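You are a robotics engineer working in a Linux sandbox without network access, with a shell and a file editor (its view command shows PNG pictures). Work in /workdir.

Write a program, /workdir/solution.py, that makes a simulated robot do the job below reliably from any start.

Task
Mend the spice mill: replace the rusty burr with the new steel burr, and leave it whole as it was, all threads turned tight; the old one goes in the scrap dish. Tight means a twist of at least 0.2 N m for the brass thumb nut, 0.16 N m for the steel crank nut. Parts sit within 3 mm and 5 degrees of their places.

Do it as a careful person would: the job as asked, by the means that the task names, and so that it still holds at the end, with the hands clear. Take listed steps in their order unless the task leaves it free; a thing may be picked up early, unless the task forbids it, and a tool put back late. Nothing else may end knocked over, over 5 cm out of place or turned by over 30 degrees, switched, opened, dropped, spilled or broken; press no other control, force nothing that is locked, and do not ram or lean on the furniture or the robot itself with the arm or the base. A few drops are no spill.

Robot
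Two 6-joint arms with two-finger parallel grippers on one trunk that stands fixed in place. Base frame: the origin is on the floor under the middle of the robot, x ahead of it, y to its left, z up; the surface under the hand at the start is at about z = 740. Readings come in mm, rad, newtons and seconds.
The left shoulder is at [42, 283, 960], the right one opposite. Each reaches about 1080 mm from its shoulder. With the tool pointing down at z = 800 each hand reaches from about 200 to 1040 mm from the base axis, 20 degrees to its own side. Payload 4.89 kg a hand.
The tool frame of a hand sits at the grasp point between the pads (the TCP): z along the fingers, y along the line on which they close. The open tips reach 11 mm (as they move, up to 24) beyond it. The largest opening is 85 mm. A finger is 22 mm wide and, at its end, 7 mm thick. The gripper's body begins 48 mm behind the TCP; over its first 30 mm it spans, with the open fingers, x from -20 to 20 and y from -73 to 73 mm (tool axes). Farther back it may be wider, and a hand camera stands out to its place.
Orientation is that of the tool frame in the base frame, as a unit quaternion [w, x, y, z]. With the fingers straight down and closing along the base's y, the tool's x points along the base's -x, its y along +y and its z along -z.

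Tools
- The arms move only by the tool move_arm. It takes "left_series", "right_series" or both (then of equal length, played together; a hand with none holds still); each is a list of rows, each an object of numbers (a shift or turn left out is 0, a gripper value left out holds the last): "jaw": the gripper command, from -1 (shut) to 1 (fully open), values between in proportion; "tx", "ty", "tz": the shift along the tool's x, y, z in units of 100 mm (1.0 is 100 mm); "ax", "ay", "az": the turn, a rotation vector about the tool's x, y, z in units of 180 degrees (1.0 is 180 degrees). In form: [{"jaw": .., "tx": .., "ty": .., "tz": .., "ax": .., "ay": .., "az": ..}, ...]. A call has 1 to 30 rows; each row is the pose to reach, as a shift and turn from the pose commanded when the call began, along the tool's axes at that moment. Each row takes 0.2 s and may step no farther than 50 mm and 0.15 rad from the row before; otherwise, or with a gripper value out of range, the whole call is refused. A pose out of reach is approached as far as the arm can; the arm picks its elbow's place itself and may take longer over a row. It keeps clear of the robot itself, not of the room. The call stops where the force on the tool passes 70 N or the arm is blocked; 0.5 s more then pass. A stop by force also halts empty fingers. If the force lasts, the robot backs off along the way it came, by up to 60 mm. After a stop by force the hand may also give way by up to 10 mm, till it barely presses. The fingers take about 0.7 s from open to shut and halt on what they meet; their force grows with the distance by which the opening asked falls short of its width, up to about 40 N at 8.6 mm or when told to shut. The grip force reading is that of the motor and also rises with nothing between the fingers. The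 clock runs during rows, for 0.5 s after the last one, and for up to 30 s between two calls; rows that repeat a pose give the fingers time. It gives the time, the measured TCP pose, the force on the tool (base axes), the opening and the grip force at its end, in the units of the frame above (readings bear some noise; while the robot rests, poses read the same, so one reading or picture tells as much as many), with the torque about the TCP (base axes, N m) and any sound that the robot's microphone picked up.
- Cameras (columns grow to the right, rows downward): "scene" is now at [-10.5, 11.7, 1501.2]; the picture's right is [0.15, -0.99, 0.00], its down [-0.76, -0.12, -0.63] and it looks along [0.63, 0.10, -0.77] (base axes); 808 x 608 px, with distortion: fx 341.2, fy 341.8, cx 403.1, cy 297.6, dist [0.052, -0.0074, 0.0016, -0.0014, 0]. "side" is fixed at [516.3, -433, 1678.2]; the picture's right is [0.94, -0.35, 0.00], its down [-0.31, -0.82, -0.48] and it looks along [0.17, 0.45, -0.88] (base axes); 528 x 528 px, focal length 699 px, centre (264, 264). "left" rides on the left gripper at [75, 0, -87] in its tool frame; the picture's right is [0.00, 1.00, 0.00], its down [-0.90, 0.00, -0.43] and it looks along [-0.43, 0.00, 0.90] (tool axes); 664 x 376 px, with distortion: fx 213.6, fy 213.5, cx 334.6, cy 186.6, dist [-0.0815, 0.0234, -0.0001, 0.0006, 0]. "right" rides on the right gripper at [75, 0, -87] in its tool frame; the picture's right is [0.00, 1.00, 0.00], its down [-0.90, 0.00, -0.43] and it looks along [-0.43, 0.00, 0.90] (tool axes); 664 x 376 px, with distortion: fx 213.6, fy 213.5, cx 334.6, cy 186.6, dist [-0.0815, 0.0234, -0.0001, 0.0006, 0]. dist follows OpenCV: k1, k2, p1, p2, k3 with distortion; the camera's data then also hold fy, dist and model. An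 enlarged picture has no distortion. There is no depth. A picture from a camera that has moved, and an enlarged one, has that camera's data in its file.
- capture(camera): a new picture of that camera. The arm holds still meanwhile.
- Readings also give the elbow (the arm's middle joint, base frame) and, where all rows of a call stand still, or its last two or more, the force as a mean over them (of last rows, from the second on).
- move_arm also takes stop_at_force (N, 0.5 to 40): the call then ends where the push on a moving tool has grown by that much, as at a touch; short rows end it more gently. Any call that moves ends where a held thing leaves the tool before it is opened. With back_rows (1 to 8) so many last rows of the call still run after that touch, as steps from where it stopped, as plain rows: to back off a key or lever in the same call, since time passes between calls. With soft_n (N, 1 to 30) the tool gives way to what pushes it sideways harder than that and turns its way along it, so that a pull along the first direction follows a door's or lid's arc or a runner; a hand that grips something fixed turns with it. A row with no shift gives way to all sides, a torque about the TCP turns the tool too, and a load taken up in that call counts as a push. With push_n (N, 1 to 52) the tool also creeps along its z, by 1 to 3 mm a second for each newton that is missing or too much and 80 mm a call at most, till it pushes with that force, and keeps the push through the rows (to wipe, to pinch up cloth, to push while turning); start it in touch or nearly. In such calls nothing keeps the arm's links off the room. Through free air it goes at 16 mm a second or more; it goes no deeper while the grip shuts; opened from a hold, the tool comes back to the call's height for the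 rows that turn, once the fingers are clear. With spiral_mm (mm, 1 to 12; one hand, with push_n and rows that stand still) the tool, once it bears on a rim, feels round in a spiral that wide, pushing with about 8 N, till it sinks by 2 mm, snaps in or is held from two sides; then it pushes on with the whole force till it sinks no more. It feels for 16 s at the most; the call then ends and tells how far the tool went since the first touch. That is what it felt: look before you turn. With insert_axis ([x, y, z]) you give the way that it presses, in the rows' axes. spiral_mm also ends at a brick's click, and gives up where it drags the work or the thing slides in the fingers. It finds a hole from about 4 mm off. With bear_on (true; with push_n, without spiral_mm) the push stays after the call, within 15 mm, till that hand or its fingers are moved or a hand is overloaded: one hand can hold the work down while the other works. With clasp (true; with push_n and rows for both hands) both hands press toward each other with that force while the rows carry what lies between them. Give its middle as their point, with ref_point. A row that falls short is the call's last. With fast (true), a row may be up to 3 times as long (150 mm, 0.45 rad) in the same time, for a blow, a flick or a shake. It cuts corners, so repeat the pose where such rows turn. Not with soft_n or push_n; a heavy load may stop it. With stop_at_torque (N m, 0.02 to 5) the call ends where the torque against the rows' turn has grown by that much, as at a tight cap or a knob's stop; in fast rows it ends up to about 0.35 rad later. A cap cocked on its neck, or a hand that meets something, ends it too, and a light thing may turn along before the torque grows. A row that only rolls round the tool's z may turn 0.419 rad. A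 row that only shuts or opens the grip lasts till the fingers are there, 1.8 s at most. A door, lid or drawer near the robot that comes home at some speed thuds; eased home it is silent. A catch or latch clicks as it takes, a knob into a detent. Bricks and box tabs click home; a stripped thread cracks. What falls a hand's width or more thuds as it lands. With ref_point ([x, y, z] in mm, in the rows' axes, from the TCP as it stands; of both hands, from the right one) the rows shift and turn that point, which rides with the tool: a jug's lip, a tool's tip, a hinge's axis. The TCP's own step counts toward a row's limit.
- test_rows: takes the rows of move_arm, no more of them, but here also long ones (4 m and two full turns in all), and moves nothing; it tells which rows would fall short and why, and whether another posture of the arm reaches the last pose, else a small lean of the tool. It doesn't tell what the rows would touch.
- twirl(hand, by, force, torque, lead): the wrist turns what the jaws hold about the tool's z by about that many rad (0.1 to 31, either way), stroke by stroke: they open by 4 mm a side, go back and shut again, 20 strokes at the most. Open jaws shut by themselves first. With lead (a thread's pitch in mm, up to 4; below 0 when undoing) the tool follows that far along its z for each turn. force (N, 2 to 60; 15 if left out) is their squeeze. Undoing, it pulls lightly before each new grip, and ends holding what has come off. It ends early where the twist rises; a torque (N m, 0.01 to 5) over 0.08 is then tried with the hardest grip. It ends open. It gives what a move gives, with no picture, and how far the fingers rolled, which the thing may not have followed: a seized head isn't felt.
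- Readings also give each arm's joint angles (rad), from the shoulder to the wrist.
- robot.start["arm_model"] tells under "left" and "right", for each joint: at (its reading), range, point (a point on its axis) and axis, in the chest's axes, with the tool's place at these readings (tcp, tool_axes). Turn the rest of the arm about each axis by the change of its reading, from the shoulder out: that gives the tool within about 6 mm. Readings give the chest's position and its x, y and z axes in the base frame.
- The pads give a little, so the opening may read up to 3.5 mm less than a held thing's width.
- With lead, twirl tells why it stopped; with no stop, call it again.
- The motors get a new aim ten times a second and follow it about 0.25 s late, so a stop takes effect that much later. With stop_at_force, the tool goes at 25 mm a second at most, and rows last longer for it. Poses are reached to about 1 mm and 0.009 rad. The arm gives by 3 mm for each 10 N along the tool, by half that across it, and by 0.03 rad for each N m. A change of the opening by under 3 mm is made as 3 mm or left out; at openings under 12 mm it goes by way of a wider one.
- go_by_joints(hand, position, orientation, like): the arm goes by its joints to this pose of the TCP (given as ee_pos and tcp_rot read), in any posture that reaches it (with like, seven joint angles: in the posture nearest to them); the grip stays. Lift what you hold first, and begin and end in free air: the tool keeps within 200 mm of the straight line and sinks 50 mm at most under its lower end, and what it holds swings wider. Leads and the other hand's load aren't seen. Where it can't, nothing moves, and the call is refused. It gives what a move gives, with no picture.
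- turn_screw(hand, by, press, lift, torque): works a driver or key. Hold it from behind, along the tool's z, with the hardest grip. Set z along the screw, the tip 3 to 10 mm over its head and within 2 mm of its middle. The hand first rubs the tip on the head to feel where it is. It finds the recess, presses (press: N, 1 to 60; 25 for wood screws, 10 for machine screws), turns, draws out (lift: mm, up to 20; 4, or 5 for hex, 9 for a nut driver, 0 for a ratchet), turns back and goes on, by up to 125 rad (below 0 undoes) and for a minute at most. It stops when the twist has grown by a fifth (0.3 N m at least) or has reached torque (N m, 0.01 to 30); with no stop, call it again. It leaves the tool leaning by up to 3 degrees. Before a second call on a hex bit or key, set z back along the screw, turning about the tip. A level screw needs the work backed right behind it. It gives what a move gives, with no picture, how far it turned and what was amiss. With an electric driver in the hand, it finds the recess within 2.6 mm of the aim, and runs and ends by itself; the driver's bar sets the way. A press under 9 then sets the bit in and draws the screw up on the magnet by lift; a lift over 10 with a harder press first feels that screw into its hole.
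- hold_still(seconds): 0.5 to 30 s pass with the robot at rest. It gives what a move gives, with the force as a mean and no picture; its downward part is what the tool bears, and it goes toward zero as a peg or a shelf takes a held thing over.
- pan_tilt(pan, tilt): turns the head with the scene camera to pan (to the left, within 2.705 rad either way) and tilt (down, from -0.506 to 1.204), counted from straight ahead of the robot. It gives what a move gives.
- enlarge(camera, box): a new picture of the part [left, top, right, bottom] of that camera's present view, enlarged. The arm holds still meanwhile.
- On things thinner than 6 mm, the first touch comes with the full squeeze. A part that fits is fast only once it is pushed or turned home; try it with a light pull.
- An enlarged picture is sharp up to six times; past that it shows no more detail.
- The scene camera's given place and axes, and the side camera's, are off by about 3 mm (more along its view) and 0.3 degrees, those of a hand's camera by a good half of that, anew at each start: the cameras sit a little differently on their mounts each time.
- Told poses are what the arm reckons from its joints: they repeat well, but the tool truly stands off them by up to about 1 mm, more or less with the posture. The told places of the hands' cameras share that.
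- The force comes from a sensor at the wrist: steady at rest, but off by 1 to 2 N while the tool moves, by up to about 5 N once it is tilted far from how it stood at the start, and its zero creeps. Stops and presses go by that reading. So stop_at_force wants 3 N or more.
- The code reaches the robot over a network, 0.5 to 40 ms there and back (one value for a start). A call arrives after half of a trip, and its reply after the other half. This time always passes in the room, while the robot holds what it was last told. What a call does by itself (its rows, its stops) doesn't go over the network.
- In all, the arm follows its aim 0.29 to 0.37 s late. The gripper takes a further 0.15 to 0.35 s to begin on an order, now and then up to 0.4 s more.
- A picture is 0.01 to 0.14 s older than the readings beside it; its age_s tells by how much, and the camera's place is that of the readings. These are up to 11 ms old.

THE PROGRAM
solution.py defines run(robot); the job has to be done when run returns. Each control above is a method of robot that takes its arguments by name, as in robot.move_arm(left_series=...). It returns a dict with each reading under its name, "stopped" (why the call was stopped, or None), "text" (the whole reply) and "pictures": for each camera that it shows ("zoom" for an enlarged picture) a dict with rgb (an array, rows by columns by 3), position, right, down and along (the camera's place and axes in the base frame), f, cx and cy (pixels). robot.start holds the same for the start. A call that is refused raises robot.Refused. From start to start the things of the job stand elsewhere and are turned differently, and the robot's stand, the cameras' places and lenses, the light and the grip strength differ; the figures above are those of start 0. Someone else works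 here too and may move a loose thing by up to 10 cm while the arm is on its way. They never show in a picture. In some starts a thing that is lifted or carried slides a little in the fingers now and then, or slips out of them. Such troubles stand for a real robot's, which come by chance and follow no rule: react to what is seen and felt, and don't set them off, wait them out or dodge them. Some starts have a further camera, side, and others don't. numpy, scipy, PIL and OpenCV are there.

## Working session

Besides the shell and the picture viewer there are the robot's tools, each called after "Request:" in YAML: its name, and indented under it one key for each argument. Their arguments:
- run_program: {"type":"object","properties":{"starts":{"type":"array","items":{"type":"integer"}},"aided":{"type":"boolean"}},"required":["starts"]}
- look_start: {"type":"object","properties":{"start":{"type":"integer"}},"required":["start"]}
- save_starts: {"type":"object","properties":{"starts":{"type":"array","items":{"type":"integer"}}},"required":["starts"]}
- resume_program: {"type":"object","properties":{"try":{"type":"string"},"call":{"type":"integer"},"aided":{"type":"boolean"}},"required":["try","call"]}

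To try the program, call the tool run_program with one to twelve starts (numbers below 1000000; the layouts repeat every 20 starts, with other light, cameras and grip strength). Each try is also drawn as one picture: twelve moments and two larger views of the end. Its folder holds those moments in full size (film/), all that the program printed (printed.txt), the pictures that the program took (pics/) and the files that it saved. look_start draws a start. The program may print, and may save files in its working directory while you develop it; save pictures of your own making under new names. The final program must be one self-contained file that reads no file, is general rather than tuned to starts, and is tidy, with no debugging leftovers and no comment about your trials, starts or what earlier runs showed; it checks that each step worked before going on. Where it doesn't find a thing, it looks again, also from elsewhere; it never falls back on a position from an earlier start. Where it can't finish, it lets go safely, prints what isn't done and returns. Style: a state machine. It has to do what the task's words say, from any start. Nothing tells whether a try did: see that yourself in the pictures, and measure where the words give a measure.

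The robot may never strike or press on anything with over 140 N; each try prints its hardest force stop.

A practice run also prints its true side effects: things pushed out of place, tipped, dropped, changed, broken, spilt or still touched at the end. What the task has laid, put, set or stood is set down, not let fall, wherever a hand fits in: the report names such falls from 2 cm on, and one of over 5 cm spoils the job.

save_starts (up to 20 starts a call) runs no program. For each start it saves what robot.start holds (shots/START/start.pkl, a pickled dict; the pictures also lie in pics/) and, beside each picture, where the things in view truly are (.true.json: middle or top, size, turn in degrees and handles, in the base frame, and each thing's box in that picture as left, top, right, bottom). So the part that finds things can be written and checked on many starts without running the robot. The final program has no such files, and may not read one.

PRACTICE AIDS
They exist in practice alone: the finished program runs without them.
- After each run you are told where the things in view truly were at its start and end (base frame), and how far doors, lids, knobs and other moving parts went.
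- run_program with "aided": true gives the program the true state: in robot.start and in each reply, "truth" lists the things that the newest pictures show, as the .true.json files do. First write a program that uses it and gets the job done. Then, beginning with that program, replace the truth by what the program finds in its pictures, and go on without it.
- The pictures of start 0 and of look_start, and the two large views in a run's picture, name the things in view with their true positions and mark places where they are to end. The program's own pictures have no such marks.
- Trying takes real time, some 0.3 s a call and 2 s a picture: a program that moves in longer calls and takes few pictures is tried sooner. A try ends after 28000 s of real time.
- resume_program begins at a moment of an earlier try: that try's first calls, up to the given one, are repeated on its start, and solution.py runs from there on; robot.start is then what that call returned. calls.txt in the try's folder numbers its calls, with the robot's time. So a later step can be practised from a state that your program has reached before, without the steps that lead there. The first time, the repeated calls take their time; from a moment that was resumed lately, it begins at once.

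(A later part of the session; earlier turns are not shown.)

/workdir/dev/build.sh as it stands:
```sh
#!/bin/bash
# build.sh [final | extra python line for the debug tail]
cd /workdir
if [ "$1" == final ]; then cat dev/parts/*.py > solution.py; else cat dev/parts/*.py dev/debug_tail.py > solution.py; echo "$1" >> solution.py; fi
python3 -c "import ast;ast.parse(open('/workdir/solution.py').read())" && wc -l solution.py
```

```bash
cd /workdir && cat dev/parts/60_job.py
```

```text
# ---------------------------------------------------------------- the job

class State(Enum):
    SURVEY = auto()
    NEXT_STEP = auto()
    LOCATE = auto()
    APPROACH = auto()
    UNSCREW = auto()
    PICK = auto()
    SET_DOWN = auto()
    FIT_IN = auto()
    ALIGN = auto()
    SCREW_ON = auto()
    UNCOVER = auto()
    DRAG = auto()
    RECOVER = auto()
    CHECK = auto()
    GIVE_UP = auto()
    DONE = auto()


class Goal(Enum):
    TABLE = "set aside"
    DISH = "put in the scrap dish"
    MILL = "fitted to the mill"


STROKE = 5.5                    # the wrist's roll in one stroke on a nut
LEAD = PITCH * STROKE / math.tau
NUT_SLACK = 9.0
AMPLE = 40.0                    # room round a hand that sets something down
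SPINS = np.array([0, -1, 1, -2, 2, -3, 3, -4, 4])
ASKEW = 0.075                   # the turn from its seat at which a part is out of place
PATIENCE = 120                  # states that one step may take


class Job(Workplace):
    """A state machine: each state is the method of its name, which returns the next state."""

    def __init__(self, robot):
        super().__init__(robot)
        self.put_off = []           # nuts that have to wait till the hopper is off
        self.steps = self.plan()
        self.part, self.goal = self.steps[0]
        self.errand = self.goal     # where the part is taken now; the table may be a stop on its way
        self.grasp = None
        self.surveyed = self.checked = False
        self.patience = PATIENCE
        self.trouble = "too many tries"

    def run(self):
        state = State.SURVEY
        while state is not State.DONE:
            self.patience -= 1
            try:
                state = getattr(self, state.name.lower())() if self.patience > 0 else self.give_up()
            except (Setback, self.robot.Refused) as setback:
                print(f"{self.part.name}: {setback}")
                self.trouble = str(setback)
                state = State.UNCOVER if isinstance(setback, Unavailable) else State.RECOVER
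            except Exception as impasse:
                self.trouble, state = str(impasse), State.GIVE_UP

    # Planning

    def plan(self):
        """All steps of the job, each a part and its goal."""
        world = self.world
        outer = [world.steel_nut, world.crank, *world.brass_nuts, world.hopper]
        return [*[(part, Goal.TABLE) for part in sorted(outer, key=lambda part: part in self.put_off)],
                (world.old_burr, Goal.DISH), *[(part, Goal.MILL) for part in (world.new_burr, *reversed(outer))]]

    def survey(self):
        """Finds the mill, the dish, the new burr and all that is in the way."""
        world = self.world
        for views in self.overviews():
            self.read_overview(views)
            if world.dish is not None and world.leaflet is not None:
                break
        if world.dish is None:
            raise Impasse(f"the {'mill' if world.mill is None else 'scrap dish'} can't be found")
        self.park(self.arms[1])
        if not self.sight_crank(self.calibrate()):
            raise Setback("the crank isn't seen on the mill")
        if world.new_burr.lost:
            self.hunt(world.new_burr)
        world.table = TableMap(views[0], world.mill[:3, 3], world.solids())
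        self.surveyed = True
        return State.NEXT_STEP

    def is_done(self, part, goal):
        if goal is Goal.TABLE:
            return self.world.on_table(part)
        return part.settled and (part.on_mill if goal is Goal.MILL else self.world.in_dish(part))

    def next_step(self):
        while self.steps and self.is_done(*self.steps[0]):
            self.steps.pop(0)
            self.patience = PATIENCE
        if not self.steps:
            return State.CHECK
        self.part, self.goal = self.steps[0]
        return State.LOCATE if self.part.lost else State.APPROACH

    def locate(self):
        self.patience -= 5
        self.hunt(self.part)
        return State.NEXT_STEP

    def last_stop(self):
        """A point over the place where the part is to end."""
        world = self.world
        return carry(world.dish, 200 * UP) if self.part is world.old_burr else carry(world.mill, 300 * UP)

    def choose_grasp(self):
        """Sets the arm, the grasp and the errand."""
        world, part = self.world, self.part
        at = world.pose_of(part)
        grip = carry(at, part.grip_z * UP)
        for arm in sorted(self.arms, key=lambda arm: not arm.reaches_down(grip, grip + 150 * UP, self.last_stop())):
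            self.errand = self.goal if arm.reaches_down(self.last_stop()) else Goal.TABLE
            if part.on_mill and part.turns and arm.reaches_down(grip):
                tool = arm.rolled(grip, STROKE / 2 if self.goal is Goal.MILL else -STROKE / 2)
                self.grasp = Grasp(inverse(at) @ tool, part.holds[0], resting(part.solids))
            else:
                self.grasp = grasp_from_above(world, arm, part, self.errand is Goal.MILL)
            if self.grasp is None and not part.on_mill:
                self.errand = Goal.TABLE
                self.grasp = grasp_from_above(world, arm, part, False) or grasp_aslant(world, arm, part)
            if self.grasp is not None:
                self.use(arm)
                return
        raise Unavailable("no hand has room to grasp it")

    def tools_for(self, targets):
        """Tool poses within reach that bring the held part to one of these poses, the least roll first."""
        arm = self.arm
        tools = [target @ inverse(self.part.in_hand) for target in targets]
        return sorted((tool for tool in tools if arm.reaches(tool, raised(tool, 100))),
                      key=lambda tool: abs(arm.roll_of(tool) - 0.5 * arm.roll_of(arm.aim)))

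    def knob_inward(self, at):
        """The tool pose that holds the crank by quarter turns from this pose, so that it points over the table."""
        def over_table(tool):
            return self.world.table.to_edge_at(carry(tool @ self.part.in_hand, [(220, 0, 0)]))

        return max(self.tools_for([at @ pose(yaw=quarters * math.pi / 2) for quarters in range(4)]),
                   key=over_table, default=at @ inverse(self.part.in_hand))

    def place_for(self):
        """The tool pose that sets the held part in the dish or on the table, with room around it."""
        world = self.world
        if self.errand is Goal.DISH:
            places, obstacles = [raised(world.dish, DISH_FLOOR)], world.solids(DISH)
        else:
            arms = [arm for arm in (self.arm, *self.arms) if arm.reaches_down(self.last_stop())]
            places, obstacles = world.free_places(self.part, [self.arm, *arms[:1]]), world.obstacles()
        options = []
        for rank, place in enumerate(islice(places, 200)):
            for k, tool in enumerate(self.tools_for([place @ rest for rest in yaws(self.grasp.rest, math.tau, 0.4)])):
                body = self.body(tool, self.grasp.width + SLACK)
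                ends = points_on(placed(self.held(), tool))
                room = min(gap(body, obstacles, AMPLE), world.table.to_edge_at(ends) - 20)
                if room > 12:
                    room = min(room, self.room_for_sequel(tool @ self.part.in_hand, obstacles))
                    options.append((room - k - 2 * rank, room, tool))
                if room >= AMPLE:
                    break
            if any(room >= AMPLE or rank > 30 for _, room, _ in options):
                break
        if not options:
            raise Setback("there is no room to set it down")
        return max(options, key=lambda option: option[0])[2]

    def room_for_sequel(self, at, obstacles):
        """How much room the hand would have to stand the part up from this pose, if that is still to be done."""
        if self.grasp.sequel is None:
            return math.inf
        tools = [backed(at @ self.grasp.sequel, back) for back in (0, HOVER)]
        room = min(gap(self.arm.body(tool, self.grasp.width + SLACK), obstacles, AMPLE) for tool in tools)
        return room if room > 12 and self.arm.reaches(*tools) else -100.0

    # Taking a part

    def approach(self):
        """Brings the open fingers round the part as it is now seen."""
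        world, part = self.world, self.part
        self.choose_grasp()
        on_thread = part.on_mill and part.turns
        self.travel(backed(world.pose_of(part) @ self.grasp.tool, HOVER),
                    self.grasp.width + (NUT_SLACK if on_thread else SLACK))
        if part.on_mill and self.goal is Goal.MILL and not on_thread:
            return State.ALIGN
        if not part.on_mill:
            self.sight_loose(part, part.pose)
        elif not self.sight_mill([self.look_at(part, world.pose_of(part))]):
            return State.APPROACH
        if part.lost:
            return State.LOCATE
        self.reach_down(world.pose_of(part) @ self.grasp.tool)
        if on_thread:
            return State.SCREW_ON if self.goal is Goal.MILL else State.UNSCREW
        return State.PICK

    def reach_down(self, tool):
        arm = self.arm
        arm.move(backed(tool, 35))
        if arm.feel(tool, 6) and np.linalg.norm(arm.at[:3, 3] - tool[:3, 3]) > 3:
            raise Setback("the fingers touched something on the way down")

    def check_grip(self, margin=3.5):
        if abs(self.arm.opening - self.grasp.width) > margin:
            raise Setback(f"the fingers shut to {self.arm.opening:.0f} mm, not on the part")

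    def wind_to(self, roll):
        """Opens the fingers round a nut on its thread and rolls the wrist, level with the nut."""
        arm, part = self.arm, self.part
        height = self.world.seat_of(part, max(part.lift, 0))[2, 3] + part.grip_z
        arm.turn(roll - arm.roll_of(arm.aim), height - arm.aim[2, 3], part.width + NUT_SLACK)

    def unscrew(self):
        """Turns the nut stroke by stroke until it follows a light pull."""
        arm, part = self.arm, self.part
        idle = arm.force[2]
        part.settled = False
        for _ in range(16):
            jammed = arm.turn(STROKE, LEAD, opening=0, **({"stop_at_torque": 0.1} if part.lift > 1.5 else {}))
            self.check_grip()
            if jammed:              # a nut that fell back on its thread's end has to be run on a little first
                self.wind_to(STROKE / 2)
                arm.turn(-STROKE, -LEAD, opening=0, stop_at_torque=0.1)
            part.lift = min(part.lift + (-LEAD if jammed else LEAD), part.turns)
            if not jammed and part.lift > part.turns - 1.0 and self.follows_pull(idle):
                return self.lift_off(inverse(pointing_down(part.grip_z * UP, 0)))
            self.wind_to(-STROKE / 2)
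        raise Setback("it doesn't come off its thread")

    def follows_pull(self, idle):
        """Whether the held nut rises with the hand without holding it back."""
        arm = self.arm
        before, height = arm.aim, arm.at[2, 3]
        for pull in (2, 6):
            arm.feel(raised(before, pull))
            if arm.at[2, 3] < height + 0.45 * pull or arm.force[2] < idle - 2.5:
                arm.move(before)
                return False
        return True

    def pick(self):
        """Shuts the fingers, which bring the part to their middle and square to them."""
        arm, hold = self.arm, self.grasp.hold
        arm.grip(0)
        self.check_grip()
        seen = inverse(arm.at) @ self.world.pose_of(self.part)
        axis = seen[:3, 2]
        square_axis = unit(axis * ([0, 1, 0] if hold.by_faces else [1, 0, 1]))
        squared = twist(carry(seen, hold.centre) * [1, 0, 1], np.cross(axis, square_axis))
        before = arm.aim
        if arm.feel(raised(before, 5), 8):
            arm.move(before)
            raise Setback("something holds it down")
        return self.lift_off(squared @ rotation(seen) @ inverse(pose(*hold.centre)))

    def lift_off(self, in_hand):
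        part = self.part
        part.lose(None)
        part.in_hand, self.arm.holding = in_hand, self.grasp.width
        self.draw_up()
        return State.FIT_IN if self.errand is Goal.MILL else State.SET_DOWN

    def draw_up(self):
        """Raises the held part clear of what it stood on."""
        arm, part = self.arm, self.part
        at = arm.at @ part.in_hand
        off_peg = apart(at, self.world.seat_of(part))
        if part is self.world.crank and off_peg < 4 and tilt_of(at) < 0.1:
            arm.move(self.knob_inward(at))
        solids, others = placed(part.solids, at), self.world.solids()
        if lowest(solids) < TABLE_Z + 10 and room_over(solids, others) < 2:
            arm.feel(pose(*way_out(solids, others)) @ arm.aim)
        rise = TABLE_Z + part.peg_top + 16 - lowest(solids) if off_peg < 20 else 0
        arm.move(raised(arm.aim, max(rise, 25)), step=20.0)

    def sight_held(self, view):
        """Updates how the part sits in the hand from a picture. Tells whether it has slid."""
        arm, part, before = self.arm, self.part, self.part.in_hand
        view.screens = placed(gripper(arm.opening), arm.at)

        def match_from(in_hand, play):
            return fit(part.solids, arm.at @ in_hand, [view], 4, play, axes=arm.at[:3, :3])

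        match = match_from(before, SLID if part.turns and tilt_of(arm.at @ DOWN) < 0.2 else SWUNG)
        hold = np.array(self.grasp.hold.centre, float)
        if part.radius > 50:
            spun = (before @ pose(*hold, spin) @ pose(*-hold) for spin in 0.045 * SPINS[1:])
            match = best_of([match, *(match_from(in_hand, SWUNG) for in_hand in spun)])
            match = match_from(inverse(arm.at) @ match.pose, SWUNG)
        if match.support < 0.52:
            centre, down = carry(before, hold), -arm.at[2, :3] * [1, 0, 1]
            other = best_of(match_from(pose(*centre + slide * down, pitch=swing) @ pose(*-centre) @ before, SWUNG)
                            for slide in (0, 5, 10) for swing in (0, 0.15, -0.15, 0.4, -0.4, 0.8, -0.8))
            match = other if other.support > match.support + 0.08 else match
        if match.support > 0.4:
            part.in_hand = inverse(arm.at) @ match.pose
        view.screens = placed([*gripper(arm.opening), *self.held()], arm.at)
        change = inverse(before) @ part.in_hand
        return np.linalg.norm(change[:3, 3]) > 4 or tilt_of(change) > 0.08

    # Putting it down

    def let_go(self, back=HOVER):
        self.part.in_hand = None
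        self.arm.grip(self.grasp.width + 12)
        self.arm.move(backed(self.arm.aim, back))

    def set_down(self):
        """Lowers the held part by feel onto the table or into the dish."""
        arm, world, part = self.arm, self.world, self.part
        level = TABLE_Z + DISH_FLOOR * (self.errand is Goal.DISH)
        tool = self.place_for()
        self.travel(raised(tool, 45))
        view = arm.look(part.middle(arm.at @ part.in_hand), 1.3, self.held())
        if self.sight_held(view) or self.errand is Goal.DISH and not self.sight_dish(view):
            return State.SET_DOWN
        if not (arm.feel(raised(tool, 8)) or arm.feel(raised(tool, -12), step=2.5)):
            raise Setback("it didn't touch down")
        if lowest(self.body(arm.at, arm.opening)) > level + 5:
            self.sight_held(self.look_at(part, arm.at @ part.in_hand))
        at = arm.at @ part.in_hand
        if lowest(self.body(arm.at, arm.opening)) > level + 7:
            world.table.avoid(part.middle(at))
            raise Setback("something is in the way where it should stand")
        part.lose(at)
        self.let_go()
        standing = pose(*at[:2, 3], level, yaw_of(at))
        if tilt_of(at) < 0.6:
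            part.settled = True
            self.sight_loose(part, standing)
        elif part.turns and tilt_of(at) > 2.9:
            self.sight_loose(part, standing @ part.turned(over=True))
        return State.NEXT_STEP

    def fit_in(self):
        """Lines the held part up over its seat and lowers it in by feel."""
        arm, world, part = self.arm, self.world, self.part
        seat = world.seat_of(part, part.turns * PITCH)
        tools = self.tools_for([seat @ pose(yaw=turn) for turn in seat_turns(part)])
        if not tools or tilt_of(tools[0] @ DOWN) > 0.2:
            raise Setback("it can't be brought to its seat in this grasp")
        tool = self.knob_inward(seat) if part is world.crank else tools[0]
        turn = inverse(seat) @ tool @ part.in_hand
        over = TABLE_Z + part.peg_top - seat[2, 3]
        self.travel(raised(tool, over + 22))
        view = arm.look(carry(seat, 0.8 * over * UP), 1.6, self.held())
        slid = self.sight_held(view)
        if not self.sight_mill([view]) or slid:
            return State.FIT_IN
        seat = world.seat_of(part, part.turns * PITCH) @ turn
        arm.move(raised(seat @ inverse(part.in_hand), over + 6))
        self.lower_in(seat)
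        if part is world.crank:
            arm.move(raised(arm.at @ part.in_hand @ inverse(part.in_hand @ turn), 1.5))
        part.on_mill, part.lift = True, part.turns * PITCH
        if part.turns:
            part.in_hand = None
            return State.SCREW_ON
        self.let_go(max(HOVER, TABLE_Z + SPINDLE_TOP + 35 - arm.at[2, 3]))
        return State.ALIGN

    def lower_in(self, seat):
        arm, part = self.arm, self.part

        def short():
            return (arm.at @ part.in_hand)[2, 3] - seat[2, 3]

        for attempt in range(7):
            arm.feel(raised(arm.aim, -max(short(), 0) - 5))
            if short() > 2.2:
                self.sight_held(self.look_at(part, arm.at @ part.in_hand))
            if short() < -4:
                if part.turns:              # a nut that is upside down slides over its thread
                    part.in_hand, self.grasp.rest = part.in_hand @ part.turned(over=True), resting(part.solids, -UP)
                raise Setback("it went past its seat")
            if short() < (3.5 if attempt else 2.2):
                return
            if part is self.world.hopper and abs(yaw_of(inverse(seat) @ arm.at @ part.in_hand)) > 0.02:
                arm.move(raised(arm.aim, 4), raised(seat @ inverse(part.in_hand), max(short() + 4, 20)))
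            elif part.turns or attempt % 2 == 0:
                arm.spiral(4)
            else:
                arm.wiggle(0.04 * (attempt + 1))
        raise Setback(f"it stays {short():.0f} mm over its seat")

    def seen_off_seat(self, part, views):
        """How the part stands relative to its seat in these pictures; None if it isn't seen there."""
        seat = self.world.seat_of(part)
        turns = SPINS * (0.1 if part.radius < 50 else 0.06) if part.period else [0]
        match = best_of(fit(part.solids, seat @ pose(yaw=turn), views, 2.5, ON_PEG, self.world.solids(part))
                        for turn in turns)
        off = inverse(seat) @ match.pose
        return off if match.support > 0.4 and off[2, 3] < 3.5 else None

    def align(self):
        """Checks that the part is down on its seat, and turns it the way that it was."""
        arm, world, part = self.arm, self.world, self.part
        for last_look in (False, False, True):
            views = [self.look_at(part, world.seat_of(part))]
            if not self.sight_mill(views):
                return State.APPROACH
            if part is world.new_burr:
                views.append(arm.look(carry(world.seat_of(part), 70 * UP), 5))
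            off = self.seen_off_seat(part, views)
            if off is None:
                raise Setback("it isn't down on its seat")
            if abs(yaw_of(off)) < (ASKEW if last_look else 0.03 if part is world.new_burr else 0.06):
                break
            if last_look or part is world.hopper:
                raise Setback("it stands askew on its seat")
            hover = arm.aim
            self.reach_down(pointing_down(carry(world.seat_of(part), part.grip_z * UP), yaw_of(hover @ DOWN)))
            arm.turn(-yaw_of(off), opening=0, rate=0.04, stop_at_torque=0.1)
            arm.grip(part.width + 12)
            arm.move(hover)
        part.settled = True
        return State.NEXT_STEP

    def screw_on(self):
        """Runs the nut down its thread with a light grip, and tightens it."""
        arm, world, part = self.arm, self.world, self.part
        snug = part.width - 4
        arm.grip(part.width + NUT_SLACK)
        arm.move(arm.rolled(carry(world.pose_of(part), part.grip_z * UP), STROKE / 2), brisk=True)
        arm.grip(snug)
        self.check_grip(2.3)
        for stroke in range(15):
            rolled_from = arm.roll_of(arm.aim)
            if stroke == 0:
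                met = arm.turn(-STROKE, push_n=3, stop_at_torque=0.1)
            else:
                met = arm.turn(-STROKE, -np.clip(part.lift, 0, LEAD), snug, stop_at_torque=0.08)
            self.check_grip(2.3)
            part.lift -= PITCH * (rolled_from - arm.roll_of(arm.at)) / math.tau
            if met and self.tighten():
                break
            self.wind_to(STROKE / 2)
        else:
            self.steps.insert(0, (part, Goal.TABLE))
            raise Setback("it doesn't get tight")
        if part.lift > 2.5:
            self.steps.insert(0, (part, Goal.TABLE))
            raise Setback("it binds before its seat")
        part.lift, part.settled = 0.0, True
        arm.move(backed(arm.aim, HOVER))
        return State.NEXT_STEP

    def tighten(self):
        """Turns the nut with the hardest grip. Tells whether it twice bore more than the twist asked."""
        arm, part, borne = self.arm, self.part, 0
        self.wind_to(1.9)
        for margin in (0.1, 0.1, 0.04, 0.04):
            borne += bool(arm.turn(-1.0, opening=0, rate=0.06, stop_at_torque=part.torque + margin))
            arm.grip(part.width + NUT_SLACK)
            if borne == 2:
                return True
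        return False

    # Trouble and the end

    def uncover(self):
        """Chooses how to get at a part. A fallen nut may lie in or under the hopper, which then comes off first."""
        part = self.part
        is_low = part.pose is not None and lowest(placed(part.solids, part.pose)) < TABLE_Z + 15
        if part.turns and not (is_low or part.on_mill or part in self.put_off) and self.world.hopper.on_mill:
            self.put_off.append(part)
            self.steps, self.patience = self.plan(), PATIENCE
            return State.NEXT_STEP
        self.patience -= PATIENCE // 5
        return State.DRAG if is_low else State.RECOVER

    def drag(self):
        """Sets the shut fingers on a part that lies too close to something, and draws it into the open."""
        part, at = self.part, self.part.pose
        self.use(self.arm_for(part.middle(at) + 100 * UP))
        arm = self.arm
        tool, way = drag_for(self.world, arm, part)
        self.travel(raised(tool, HOVER), 0)
        arm.feel(tool, step=3.0)
        part.lose(pose(*way) @ at)
        arm.stroke(way)
        arm.move(raised(arm.aim, HOVER))
        return State.NEXT_STEP

    def recover(self):
        """Sets a held part aside for a new grasp; else frees the hand and looks for the part anew."""
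        arm, part = self.arm, self.part
        if arm.holding:
            self.errand = Goal.TABLE
            self.draw_up()
            return State.SET_DOWN
        if not self.surveyed:
            return State.SURVEY
        if not part.lost:
            part.lose(self.world.pose_of(part) if part.in_hand is None else arm.at @ part.in_hand)
        arm.grip(max(arm.opening, (self.grasp.width if self.grasp else 0) + NUT_SLACK))
        if arm.at[2, 3] < CEILING:
            with suppress(FellShort):
                arm.move(backed(arm.aim, HOVER))
        return State.NEXT_STEP

    def check(self):
        """Looks the mill and the dish over. A nut or the old burr that isn't in place is seen to once more."""
        world = self.world
        for _ in range(2):
            views = self.views_around(carry(world.mill, 140 * UP), 150, 1.5, (-1.8, 0, 1.8))
            if self.sight_mill(views):
                break
        offs = {part: self.seen_off_seat(part, views) for part in world.parts
                if part.on_mill and part is not world.new_burr}
        amiss = [(part, Goal.MILL) for part, off in offs.items()
                 if off is None or part.period and abs(yaw_of(off)) > ASKEW]
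        if not self.scrap_is_in_dish():
            amiss.append((world.old_burr, Goal.DISH))
        self.steps = amiss
        if amiss and not self.checked and all(part.turns or goal is Goal.DISH for part, goal in amiss):
            self.checked = True
            for part, goal in amiss:
                part.lose(world.seat_of(part) if goal is Goal.MILL else world.dish)
            return State.NEXT_STEP
        if amiss:
            raise Impasse("not all parts are seen in their places")
        self.park(self.arm)
        print("The mill is mended.")
        return State.DONE

    def scrap_is_in_dish(self):
        world, scrap = self.world, self.world.old_burr
        self.use(self.arm_for(carry(world.dish, 200 * UP)))
        views = self.views_around(world.dish[:3, 3], 170, 1.5, (0,))
        match = fit(scrap.solids, scrap.pose, views, 6, ON_TABLE, world.solids(scrap))
        return match.support > 0.42

    def give_up(self):
        """Puts down what the hand holds, takes the hand away and tells what is left to do."""
        arm = self.arm
        self.errand = Goal.TABLE
        for _ in range(3):
            with suppress(Exception):
                if arm.holding:
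                    self.draw_up()
                    self.set_down()
        with suppress(Exception):
            if arm.holding:
                arm.feel(raised(arm.aim, TABLE_Z - arm.aim[2, 3]))
        with suppress(Exception):
            arm.grip(max(arm.opening, 40))
            self.park(arm)
        print(f"Stopped: {self.trouble}")
        for part, goal in self.steps:
            print(f"Not done: {part.name} {goal.value}")
        return State.DONE


def run(robot):
    Job(robot).run()
```

```bash
cd /workdir && dev/build.sh "_RESUME=('036_start57',189,'FIT_IN')" && ls runs | tail -5
```

```text
2268 solution.py
036_start58
036_start59
036_start60
036_start61
036_start62
```

Request:
resume_program:
  try: "036_start57"
  call: 189

```text
start 57: the program ran to its end; ended at 852 s after 140 calls; force stops 0; side effects: none; picture: runs/037_start57/film.png
truly, at the start (base frame, mm): wooden spice mill middle [425.0, 87.0, 836.0], turned -84.0 degrees; steel burr middle [610.0, 375.0, 786.0], turned -76.0 degrees; copper hopper middle [425.0, 87.0, 873.0], turned -39.0 degrees; mill crank middle [401.0, 56.0, 925.0], turned -129.0 degrees; brass thumb nut middle [361.0, 138.0, 853.0], turned -84.0 degrees; brass thumb nut middle [489.0, 35.0, 853.0], turned -84.0 degrees; steel crank nut middle [425.0, 87.0, 927.0], turned -84.0 degrees; rusty burr middle [425.0, 87.0, 880.0], turned -129.0 degrees; spice scrap top [584.0, -130.0, 744.0], turned -121.0 degrees; scrap dish middle [584.0, -130.0, 752.0], turned -121.0 degrees; spice mill drawer middle [401.0, 84.0, 774.0], slid to 0.0 (shut 0.0, open 70.0); spice mill leaflet middle [840.0, 25.0, 873.0], turned -78.0 degrees
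truly, at the end (base frame, mm): wooden spice mill middle [425.0, 86.0, 836.0], turned -84.0 degrees; steel burr middle [426.0, 86.0, 880.0], turned 141.0 degrees; copper hopper middle [425.0, 86.0, 873.0], turned -38.0 degrees; mill crank middle [401.0, 55.0, 925.0], turned -129.0 degrees; brass thumb nut middle [361.0, 138.0, 853.0], turned -117.0 degrees; brass thumb nut middle [489.0, 35.0, 853.0], turned -137.0 degrees; steel crank nut middle [425.0, 86.0, 927.0], turned -160.0 degrees; rusty burr middle [582.0, -130.0, 782.0], turned 48.0 degrees; spice scrap top [584.0, -130.0, 744.0], turned -121.0 degrees; striped t-shirt middle [674.0, 676.0, 771.0], its own corners (two of the hem, then the upper outer ends) [[708.0, 648.0, 742.0], [650.0, 659.0, 741.0], [588.0, 644.0, 741.0], [722.0, 713.0, 741.0]], the middle of its top edge [610.0, 695.0, 759.0], 20% lying open
truly, parts that move: spice mill drawer slides from 0 (shut) to 70 (open) mm: 0 at the start, 0 to 0 on the way, 0 at the end
#329 The mill is mended.
#329 END real 230s sim 852s
```

```bash
cd /workdir && head -40 runs/037_start57/debug.txt | cut -c1-200; dev/build.sh "_RESUME=('036_start58',394,'LOCATE')"
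```

```text
== FIT_IN hopper #189 0s cpu 1
   held hopper d [-0.24 -0.48  1.98] turn [-0.12 -0.2  -2.84] sup 0.64 pic 191 
   fit MILL (425.6 85.8 740.0 y50.8 t0.0) sup 0.71/0.68 d [0.03 0.4  0.  ] dyaw -0.2 pics [191]
   #193 509s l rows 21 {'stop_at_for': 4.0} (425.4 85.9 930.4 y48.1 t0.1) w 1.31 F [-0.5  0.  -2.2] Tz 0.03 op 29.7 row 19 (left hand): the force on the tool changed by as much as 
   held hopper d [-0.18 -0.09  0.43] turn [-0.06 -0.29 -4.01] sup 0.68 pic 194 
   #196 513s l rows 6 {'stop_at_for': 4.0} (425.2 86.7 914.3 y44.0 t0.5) w 1.23 F [-0.4  0.  -2.3] Tz 0.02 op 29.7 row 6 (left hand): the force on the tool changed by as much as w
   #197 515s l rows 1  (425.2 86.7 914.4 y44.0 t0.5) w 1.23 F [-0.2  0.1  0.2] Tz 0.02 op 42.0 
== ALIGN hopper #198 516s cpu 3
   fit MILL (426.0 86.0 740.0 y51.1 t0.0) sup 0.75/0.71 d [0.36 0.17 0.  ] dyaw 0.3 pics [199]
   fit HOPPER (425.9 86.0 842.3 y51.2 t0.1) sup 0.70/0.65 d [-0.08  0.02  0.32] dyaw 0.1 pics [199]
   fit HOPPER (425.9 86.0 842.3 y51.0 t0.1) sup 0.68/0.64 d [-0.03  0.06  0.3 ] dyaw 3.4 pics [199]
   fit HOPPER (425.9 86.0 842.3 y51.3 t0.1) sup 0.68/0.65 d [-0.08  0.06  0.32] dyaw -3.3 pics [199]
   fit HOPPER (425.9 86.0 842.3 y44.1 t0.2) sup 0.52/0.41 d [-0.03  0.06  0.29] dyaw -0.1 pics [199]
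   fit HOPPER (425.9 86.0 842.3 y56.6 t0.1) sup 0.53/0.44 d [-0.04  0.03  0.32] dyaw -1.4 pics [199]
   fit HOPPER (425.9 86.0 842.3 y40.5 t0.2) sup 0.52/0.42 d [-0.04  0.06  0.35] dyaw -0.3 pics [199]
   fit HOPPER (425.9 86.0 842.3 y61.8 t0.1) sup 0.52/0.44 d [-0.04  0.05  0.33] dyaw 0.4 pics [199]
   fit HOPPER (425.9 86.0 842.4 y36.5 t0.2) sup 0.52/0.44 d [-0.03  0.06  0.36] dyaw -0.9 pics [199]
   fit HOPPER (425.9 86.0 842.3 y65.3 t0.2) sup 0.50/0.44 d [-0.04  0.03  0.33] dyaw 0.4 pics [199]
== NEXT_STEP hopper #199 516s cpu 4
== APPROACH brass thumb nut #199 516s cpu 4
   grasp left MILL (491.0 -256.1 766.5 y-56.3 t0.0) w 26 rest tilt 0 place lean 0
   fit BRASS_NUT (490.7 -256.8 740.0 y33.7 t0.0) sup 0.72/0.67 d [-0.25 -0.67  0.  ] dyaw -0.0 pics [202]
   fit BRASS_NUT (490.6 -256.8 740.0 y33.7 t0.0) sup 0.73/0.69 d [-0.36 -0.7   0.  ] dyaw -0.0 pics [202]
   #204 526s l rows 8 {'stop_at_for': 6} (490.5 -257.1 766.6 y-56.3 t0.3) w -0.14 F [0.  0.3 0.1] Tz 0.02 op 42.0 
== PICK brass thumb nut #204 526s cpu 5
   #205 528s l rows 1  (490.4 -257.1 766.7 y-56.3 t0.3) w -0.14 F [-0.1 -0.1  0.2] Tz 0.02 op 25.3 
   #206 529s l rows 1 {'stop_at_for': 8} (490.5 -256.9 771.4 y-56.3 t0.3) w -0.14 F [ 0.1  0.1 -1. ] Tz 0.00 op 25.3 
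== FIT_IN brass thumb nut #207 530s cpu 5
   held brass thumb nut d [-0.27 -0.84  0.09] turn [-0.    0.01  0.  ] sup 0.80 pic 209 
   fit MILL (425.9 85.5 740.0 y51.1 t0.0) sup 0.77/0.73 d [-0.1  -0.47  0.  ] dyaw -0.0 pics [209]
   #211 536s l rows 4 {'stop_at_for': 4.0} (490.5 34.0 877.5 y-39.2 t0.3) w -0.18 F [-0.9  0.5  1.3] Tz 0.03 op 25.3 row 4 (left hand): the force on the tool changed by as much as w
== SCREW_ON brass thumb nut #211 536s cpu 6
   #212 538s l rows 1  (490.5 34.0 877.5 y-39.2 t0.3) w -0.18 F [-0.8  0.7  0.8] Tz 0.03 op 35.2 
   #215 542s l rows 1  (490.2 34.0 877.8 y129.0 t0.1) w 2.75 F [-0.3  0.6  0.8] Tz 0.00 op 26.0 
   #216 548s l rows 14 {'push_n': 3, 'stop_at_tor': 0.1} (490.5 34.6 876.8 y174.2 t0.1) w -2.75 F [1.3 3.1 3. ] Tz 0.03 op 26.0 
   #217 552s l rows 15  (489.8 35.0 875.7 y129.1 t0.3) w 2.75 F [-0.9  0.  -0.2] Tz 0.00 op 35.2 
   #218 556s l rows 15 {'stop_at_tor': 0.08} (490.5 34.4 874.9 y173.8 t0.1) w -2.75 F [1.7 2.5 0.3] Tz 0.03 op 25.3 
   #219 560s l rows 15  (489.6 34.6 875.1 y129.0 t0.2) w 2.75 F [-0.3  0.4  0.2] Tz 0.03 op 35.6 
   #220 564s l rows 15 {'stop_at_tor': 0.08} (489.6 34.7 874.1 y173.7 t0.4) w -2.76 F [-0.2  0.3 -0.2] Tz 0.04 op 26.0 
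   #221 568s l rows 15  (489.7 34.2 874.3 y129.1 t0.0) w 2.75 F [-0.4  0.2  0. ] Tz 0.01 op 35.2 
2268 solution.py
```

Request:
resume_program:
  try: "036_start58"
  call: 394

```text
start 58: the program ran to its end; ended at 1310 s after 92 calls; force stops 0; side effects: none; picture: runs/038_start58/film.png
truly, at the start (base frame, mm): wooden spice mill middle [484.0, 88.0, 836.0], turned -76.0 degrees; steel burr middle [553.0, 266.0, 786.0], turned -178.0 degrees; copper hopper middle [484.0, 88.0, 873.0], turned -31.0 degrees; mill crank middle [464.0, 54.0, 925.0], turned -121.0 degrees; brass thumb nut middle [413.0, 130.0, 853.0], turned -76.0 degrees; brass thumb nut middle [555.0, 46.0, 853.0], turned -76.0 degrees; steel crank nut middle [484.0, 88.0, 927.0], turned -76.0 degrees; rusty burr middle [484.0, 88.0, 880.0], turned -121.0 degrees; spice scrap top [533.0, -148.0, 744.0], turned -102.0 degrees; spare part board middle [554.0, 302.0, 750.0], turned -99.0 degrees; scrap dish middle [533.0, -148.0, 752.0], turned -102.0 degrees; spice mill drawer middle [461.0, 82.0, 774.0], slid to 0.0 (shut 0.0, open 70.0); striped t-shirt middle [624.0, 626.0, 771.0], its own corners (two of the hem, then the upper outer ends) [[658.0, 598.0, 742.0], [600.0, 609.0, 741.0], [538.0, 594.0, 741.0], [672.0, 663.0, 741.0]], the middle of its top edge [560.0, 645.0, 759.0], 20% lying open; spice mill leaflet middle [776.0, 39.0, 873.0], turned -89.0 degrees
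truly, at the end (base frame, mm): wooden spice mill middle [484.0, 90.0, 836.0], turned -75.0 degrees; steel burr middle [484.0, 90.0, 880.0], turned -30.0 degrees; copper hopper middle [484.0, 89.0, 873.0], turned -30.0 degrees; mill crank middle [465.0, 56.0, 925.0], turned -120.0 degrees; brass thumb nut middle [413.0, 131.0, 853.0], turned -112.0 degrees; brass thumb nut middle [555.0, 49.0, 853.0], turned -108.0 degrees; steel crank nut middle [484.0, 90.0, 927.0], turned -136.0 degrees; rusty burr middle [533.0, -146.0, 782.0], turned 45.0 degrees; spice scrap top [533.0, -148.0, 744.0], turned -102.0 degrees; striped t-shirt middle [624.0, 626.0, 771.0], its own corners (two of the hem, then the upper outer ends) [[658.0, 598.0, 742.0], [600.0, 609.0, 741.0], [538.0, 594.0, 741.0], [672.0, 663.0, 741.0]], the middle of its top edge [560.0, 645.0, 759.0], 20% lying open
truly, parts that move: spice mill drawer slides from 0 (shut) to 70 (open) mm: 0 at the start, 0 to 0 on the way, 0 at the end
#486 The mill is mended.
#486 END real 186s sim 1310s
```

```bash
cd /workdir && grep -n "^==" runs/036_start57/debug.txt | sed -n '34,48p' | cut -c1-80; dev/build.sh "_RESUME=('036_start57',202,'ALIGN')"
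```

```text
188:== FIT_IN hopper #189 498s cpu 174
200:== ALIGN hopper #202 524s cpu 176
231:== NEXT_STEP hopper #215 542s cpu 178
232:== APPROACH brass thumb nut #215 542s cpu 178
237:== PICK brass thumb nut #221 552s cpu 180
240:== FIT_IN brass thumb nut #224 557s cpu 180
249:== SCREW_ON brass thumb nut #231 569s cpu 180
272:== NEXT_STEP brass thumb nut #256 654s cpu 181
273:== APPROACH brass thumb nut #256 654s cpu 181
278:== PICK brass thumb nut #261 662s cpu 182
281:== FIT_IN brass thumb nut #264 665s cpu 182
287:== FIT_IN brass thumb nut #271 680s cpu 189
293:== FIT_IN brass thumb nut #279 700s cpu 193
299:== FIT_IN brass thumb nut #287 718s cpu 200
305:== FIT_IN brass thumb nut #295 738s cpu 206
2268 solution.py
```

Request:
resume_program:
  try: "036_start57"
  call: 202

```text
start 57: the program ran to its end; ended at 868 s after 135 calls; force stops 0; side effects: none; picture: runs/039_start57/film.png
truly, at the start (base frame, mm): wooden spice mill middle [425.0, 87.0, 836.0], turned -84.0 degrees; steel burr middle [610.0, 375.0, 786.0], turned -76.0 degrees; copper hopper middle [425.0, 87.0, 873.0], turned -39.0 degrees; mill crank middle [401.0, 56.0, 925.0], turned -129.0 degrees; brass thumb nut middle [361.0, 138.0, 853.0], turned -84.0 degrees; brass thumb nut middle [489.0, 35.0, 853.0], turned -84.0 degrees; steel crank nut middle [425.0, 87.0, 927.0], turned -84.0 degrees; rusty burr middle [425.0, 87.0, 880.0], turned -129.0 degrees; spice scrap top [584.0, -130.0, 744.0], turned -121.0 degrees; scrap dish middle [584.0, -130.0, 752.0], turned -121.0 degrees; spice mill drawer middle [401.0, 84.0, 774.0], slid to 0.0 (shut 0.0, open 70.0); spice mill leaflet middle [840.0, 25.0, 873.0], turned -78.0 degrees
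truly, at the end (base frame, mm): wooden spice mill middle [425.0, 86.0, 836.0], turned -84.0 degrees; steel burr middle [426.0, 85.0, 880.0], turned 141.0 degrees; copper hopper middle [425.0, 86.0, 873.0], turned -40.0 degrees; mill crank middle [401.0, 55.0, 925.0], turned -129.0 degrees; brass thumb nut middle [361.0, 137.0, 853.0], turned -119.0 degrees; brass thumb nut middle [489.0, 34.0, 853.0], turned -138.0 degrees; steel crank nut middle [425.0, 86.0, 927.0], turned -155.0 degrees; rusty burr middle [582.0, -130.0, 782.0], turned 48.0 degrees; spice scrap top [584.0, -130.0, 744.0], turned -121.0 degrees; striped t-shirt middle [674.0, 676.0, 771.0], its own corners (two of the hem, then the upper outer ends) [[708.0, 648.0, 742.0], [650.0, 659.0, 741.0], [588.0, 644.0, 741.0], [722.0, 713.0, 741.0]], the middle of its top edge [610.0, 695.0, 759.0], 20% lying open
truly, parts that move: spice mill drawer slides from 0 (shut) to 70 (open) mm: 0 at the start, 0 to 0 on the way, 0 at the end
#337 The mill is mended.
#337 END real 258s sim 868s
```

```bash
cd /workdir && dev/build.sh
```

```text
2268 solution.py
```

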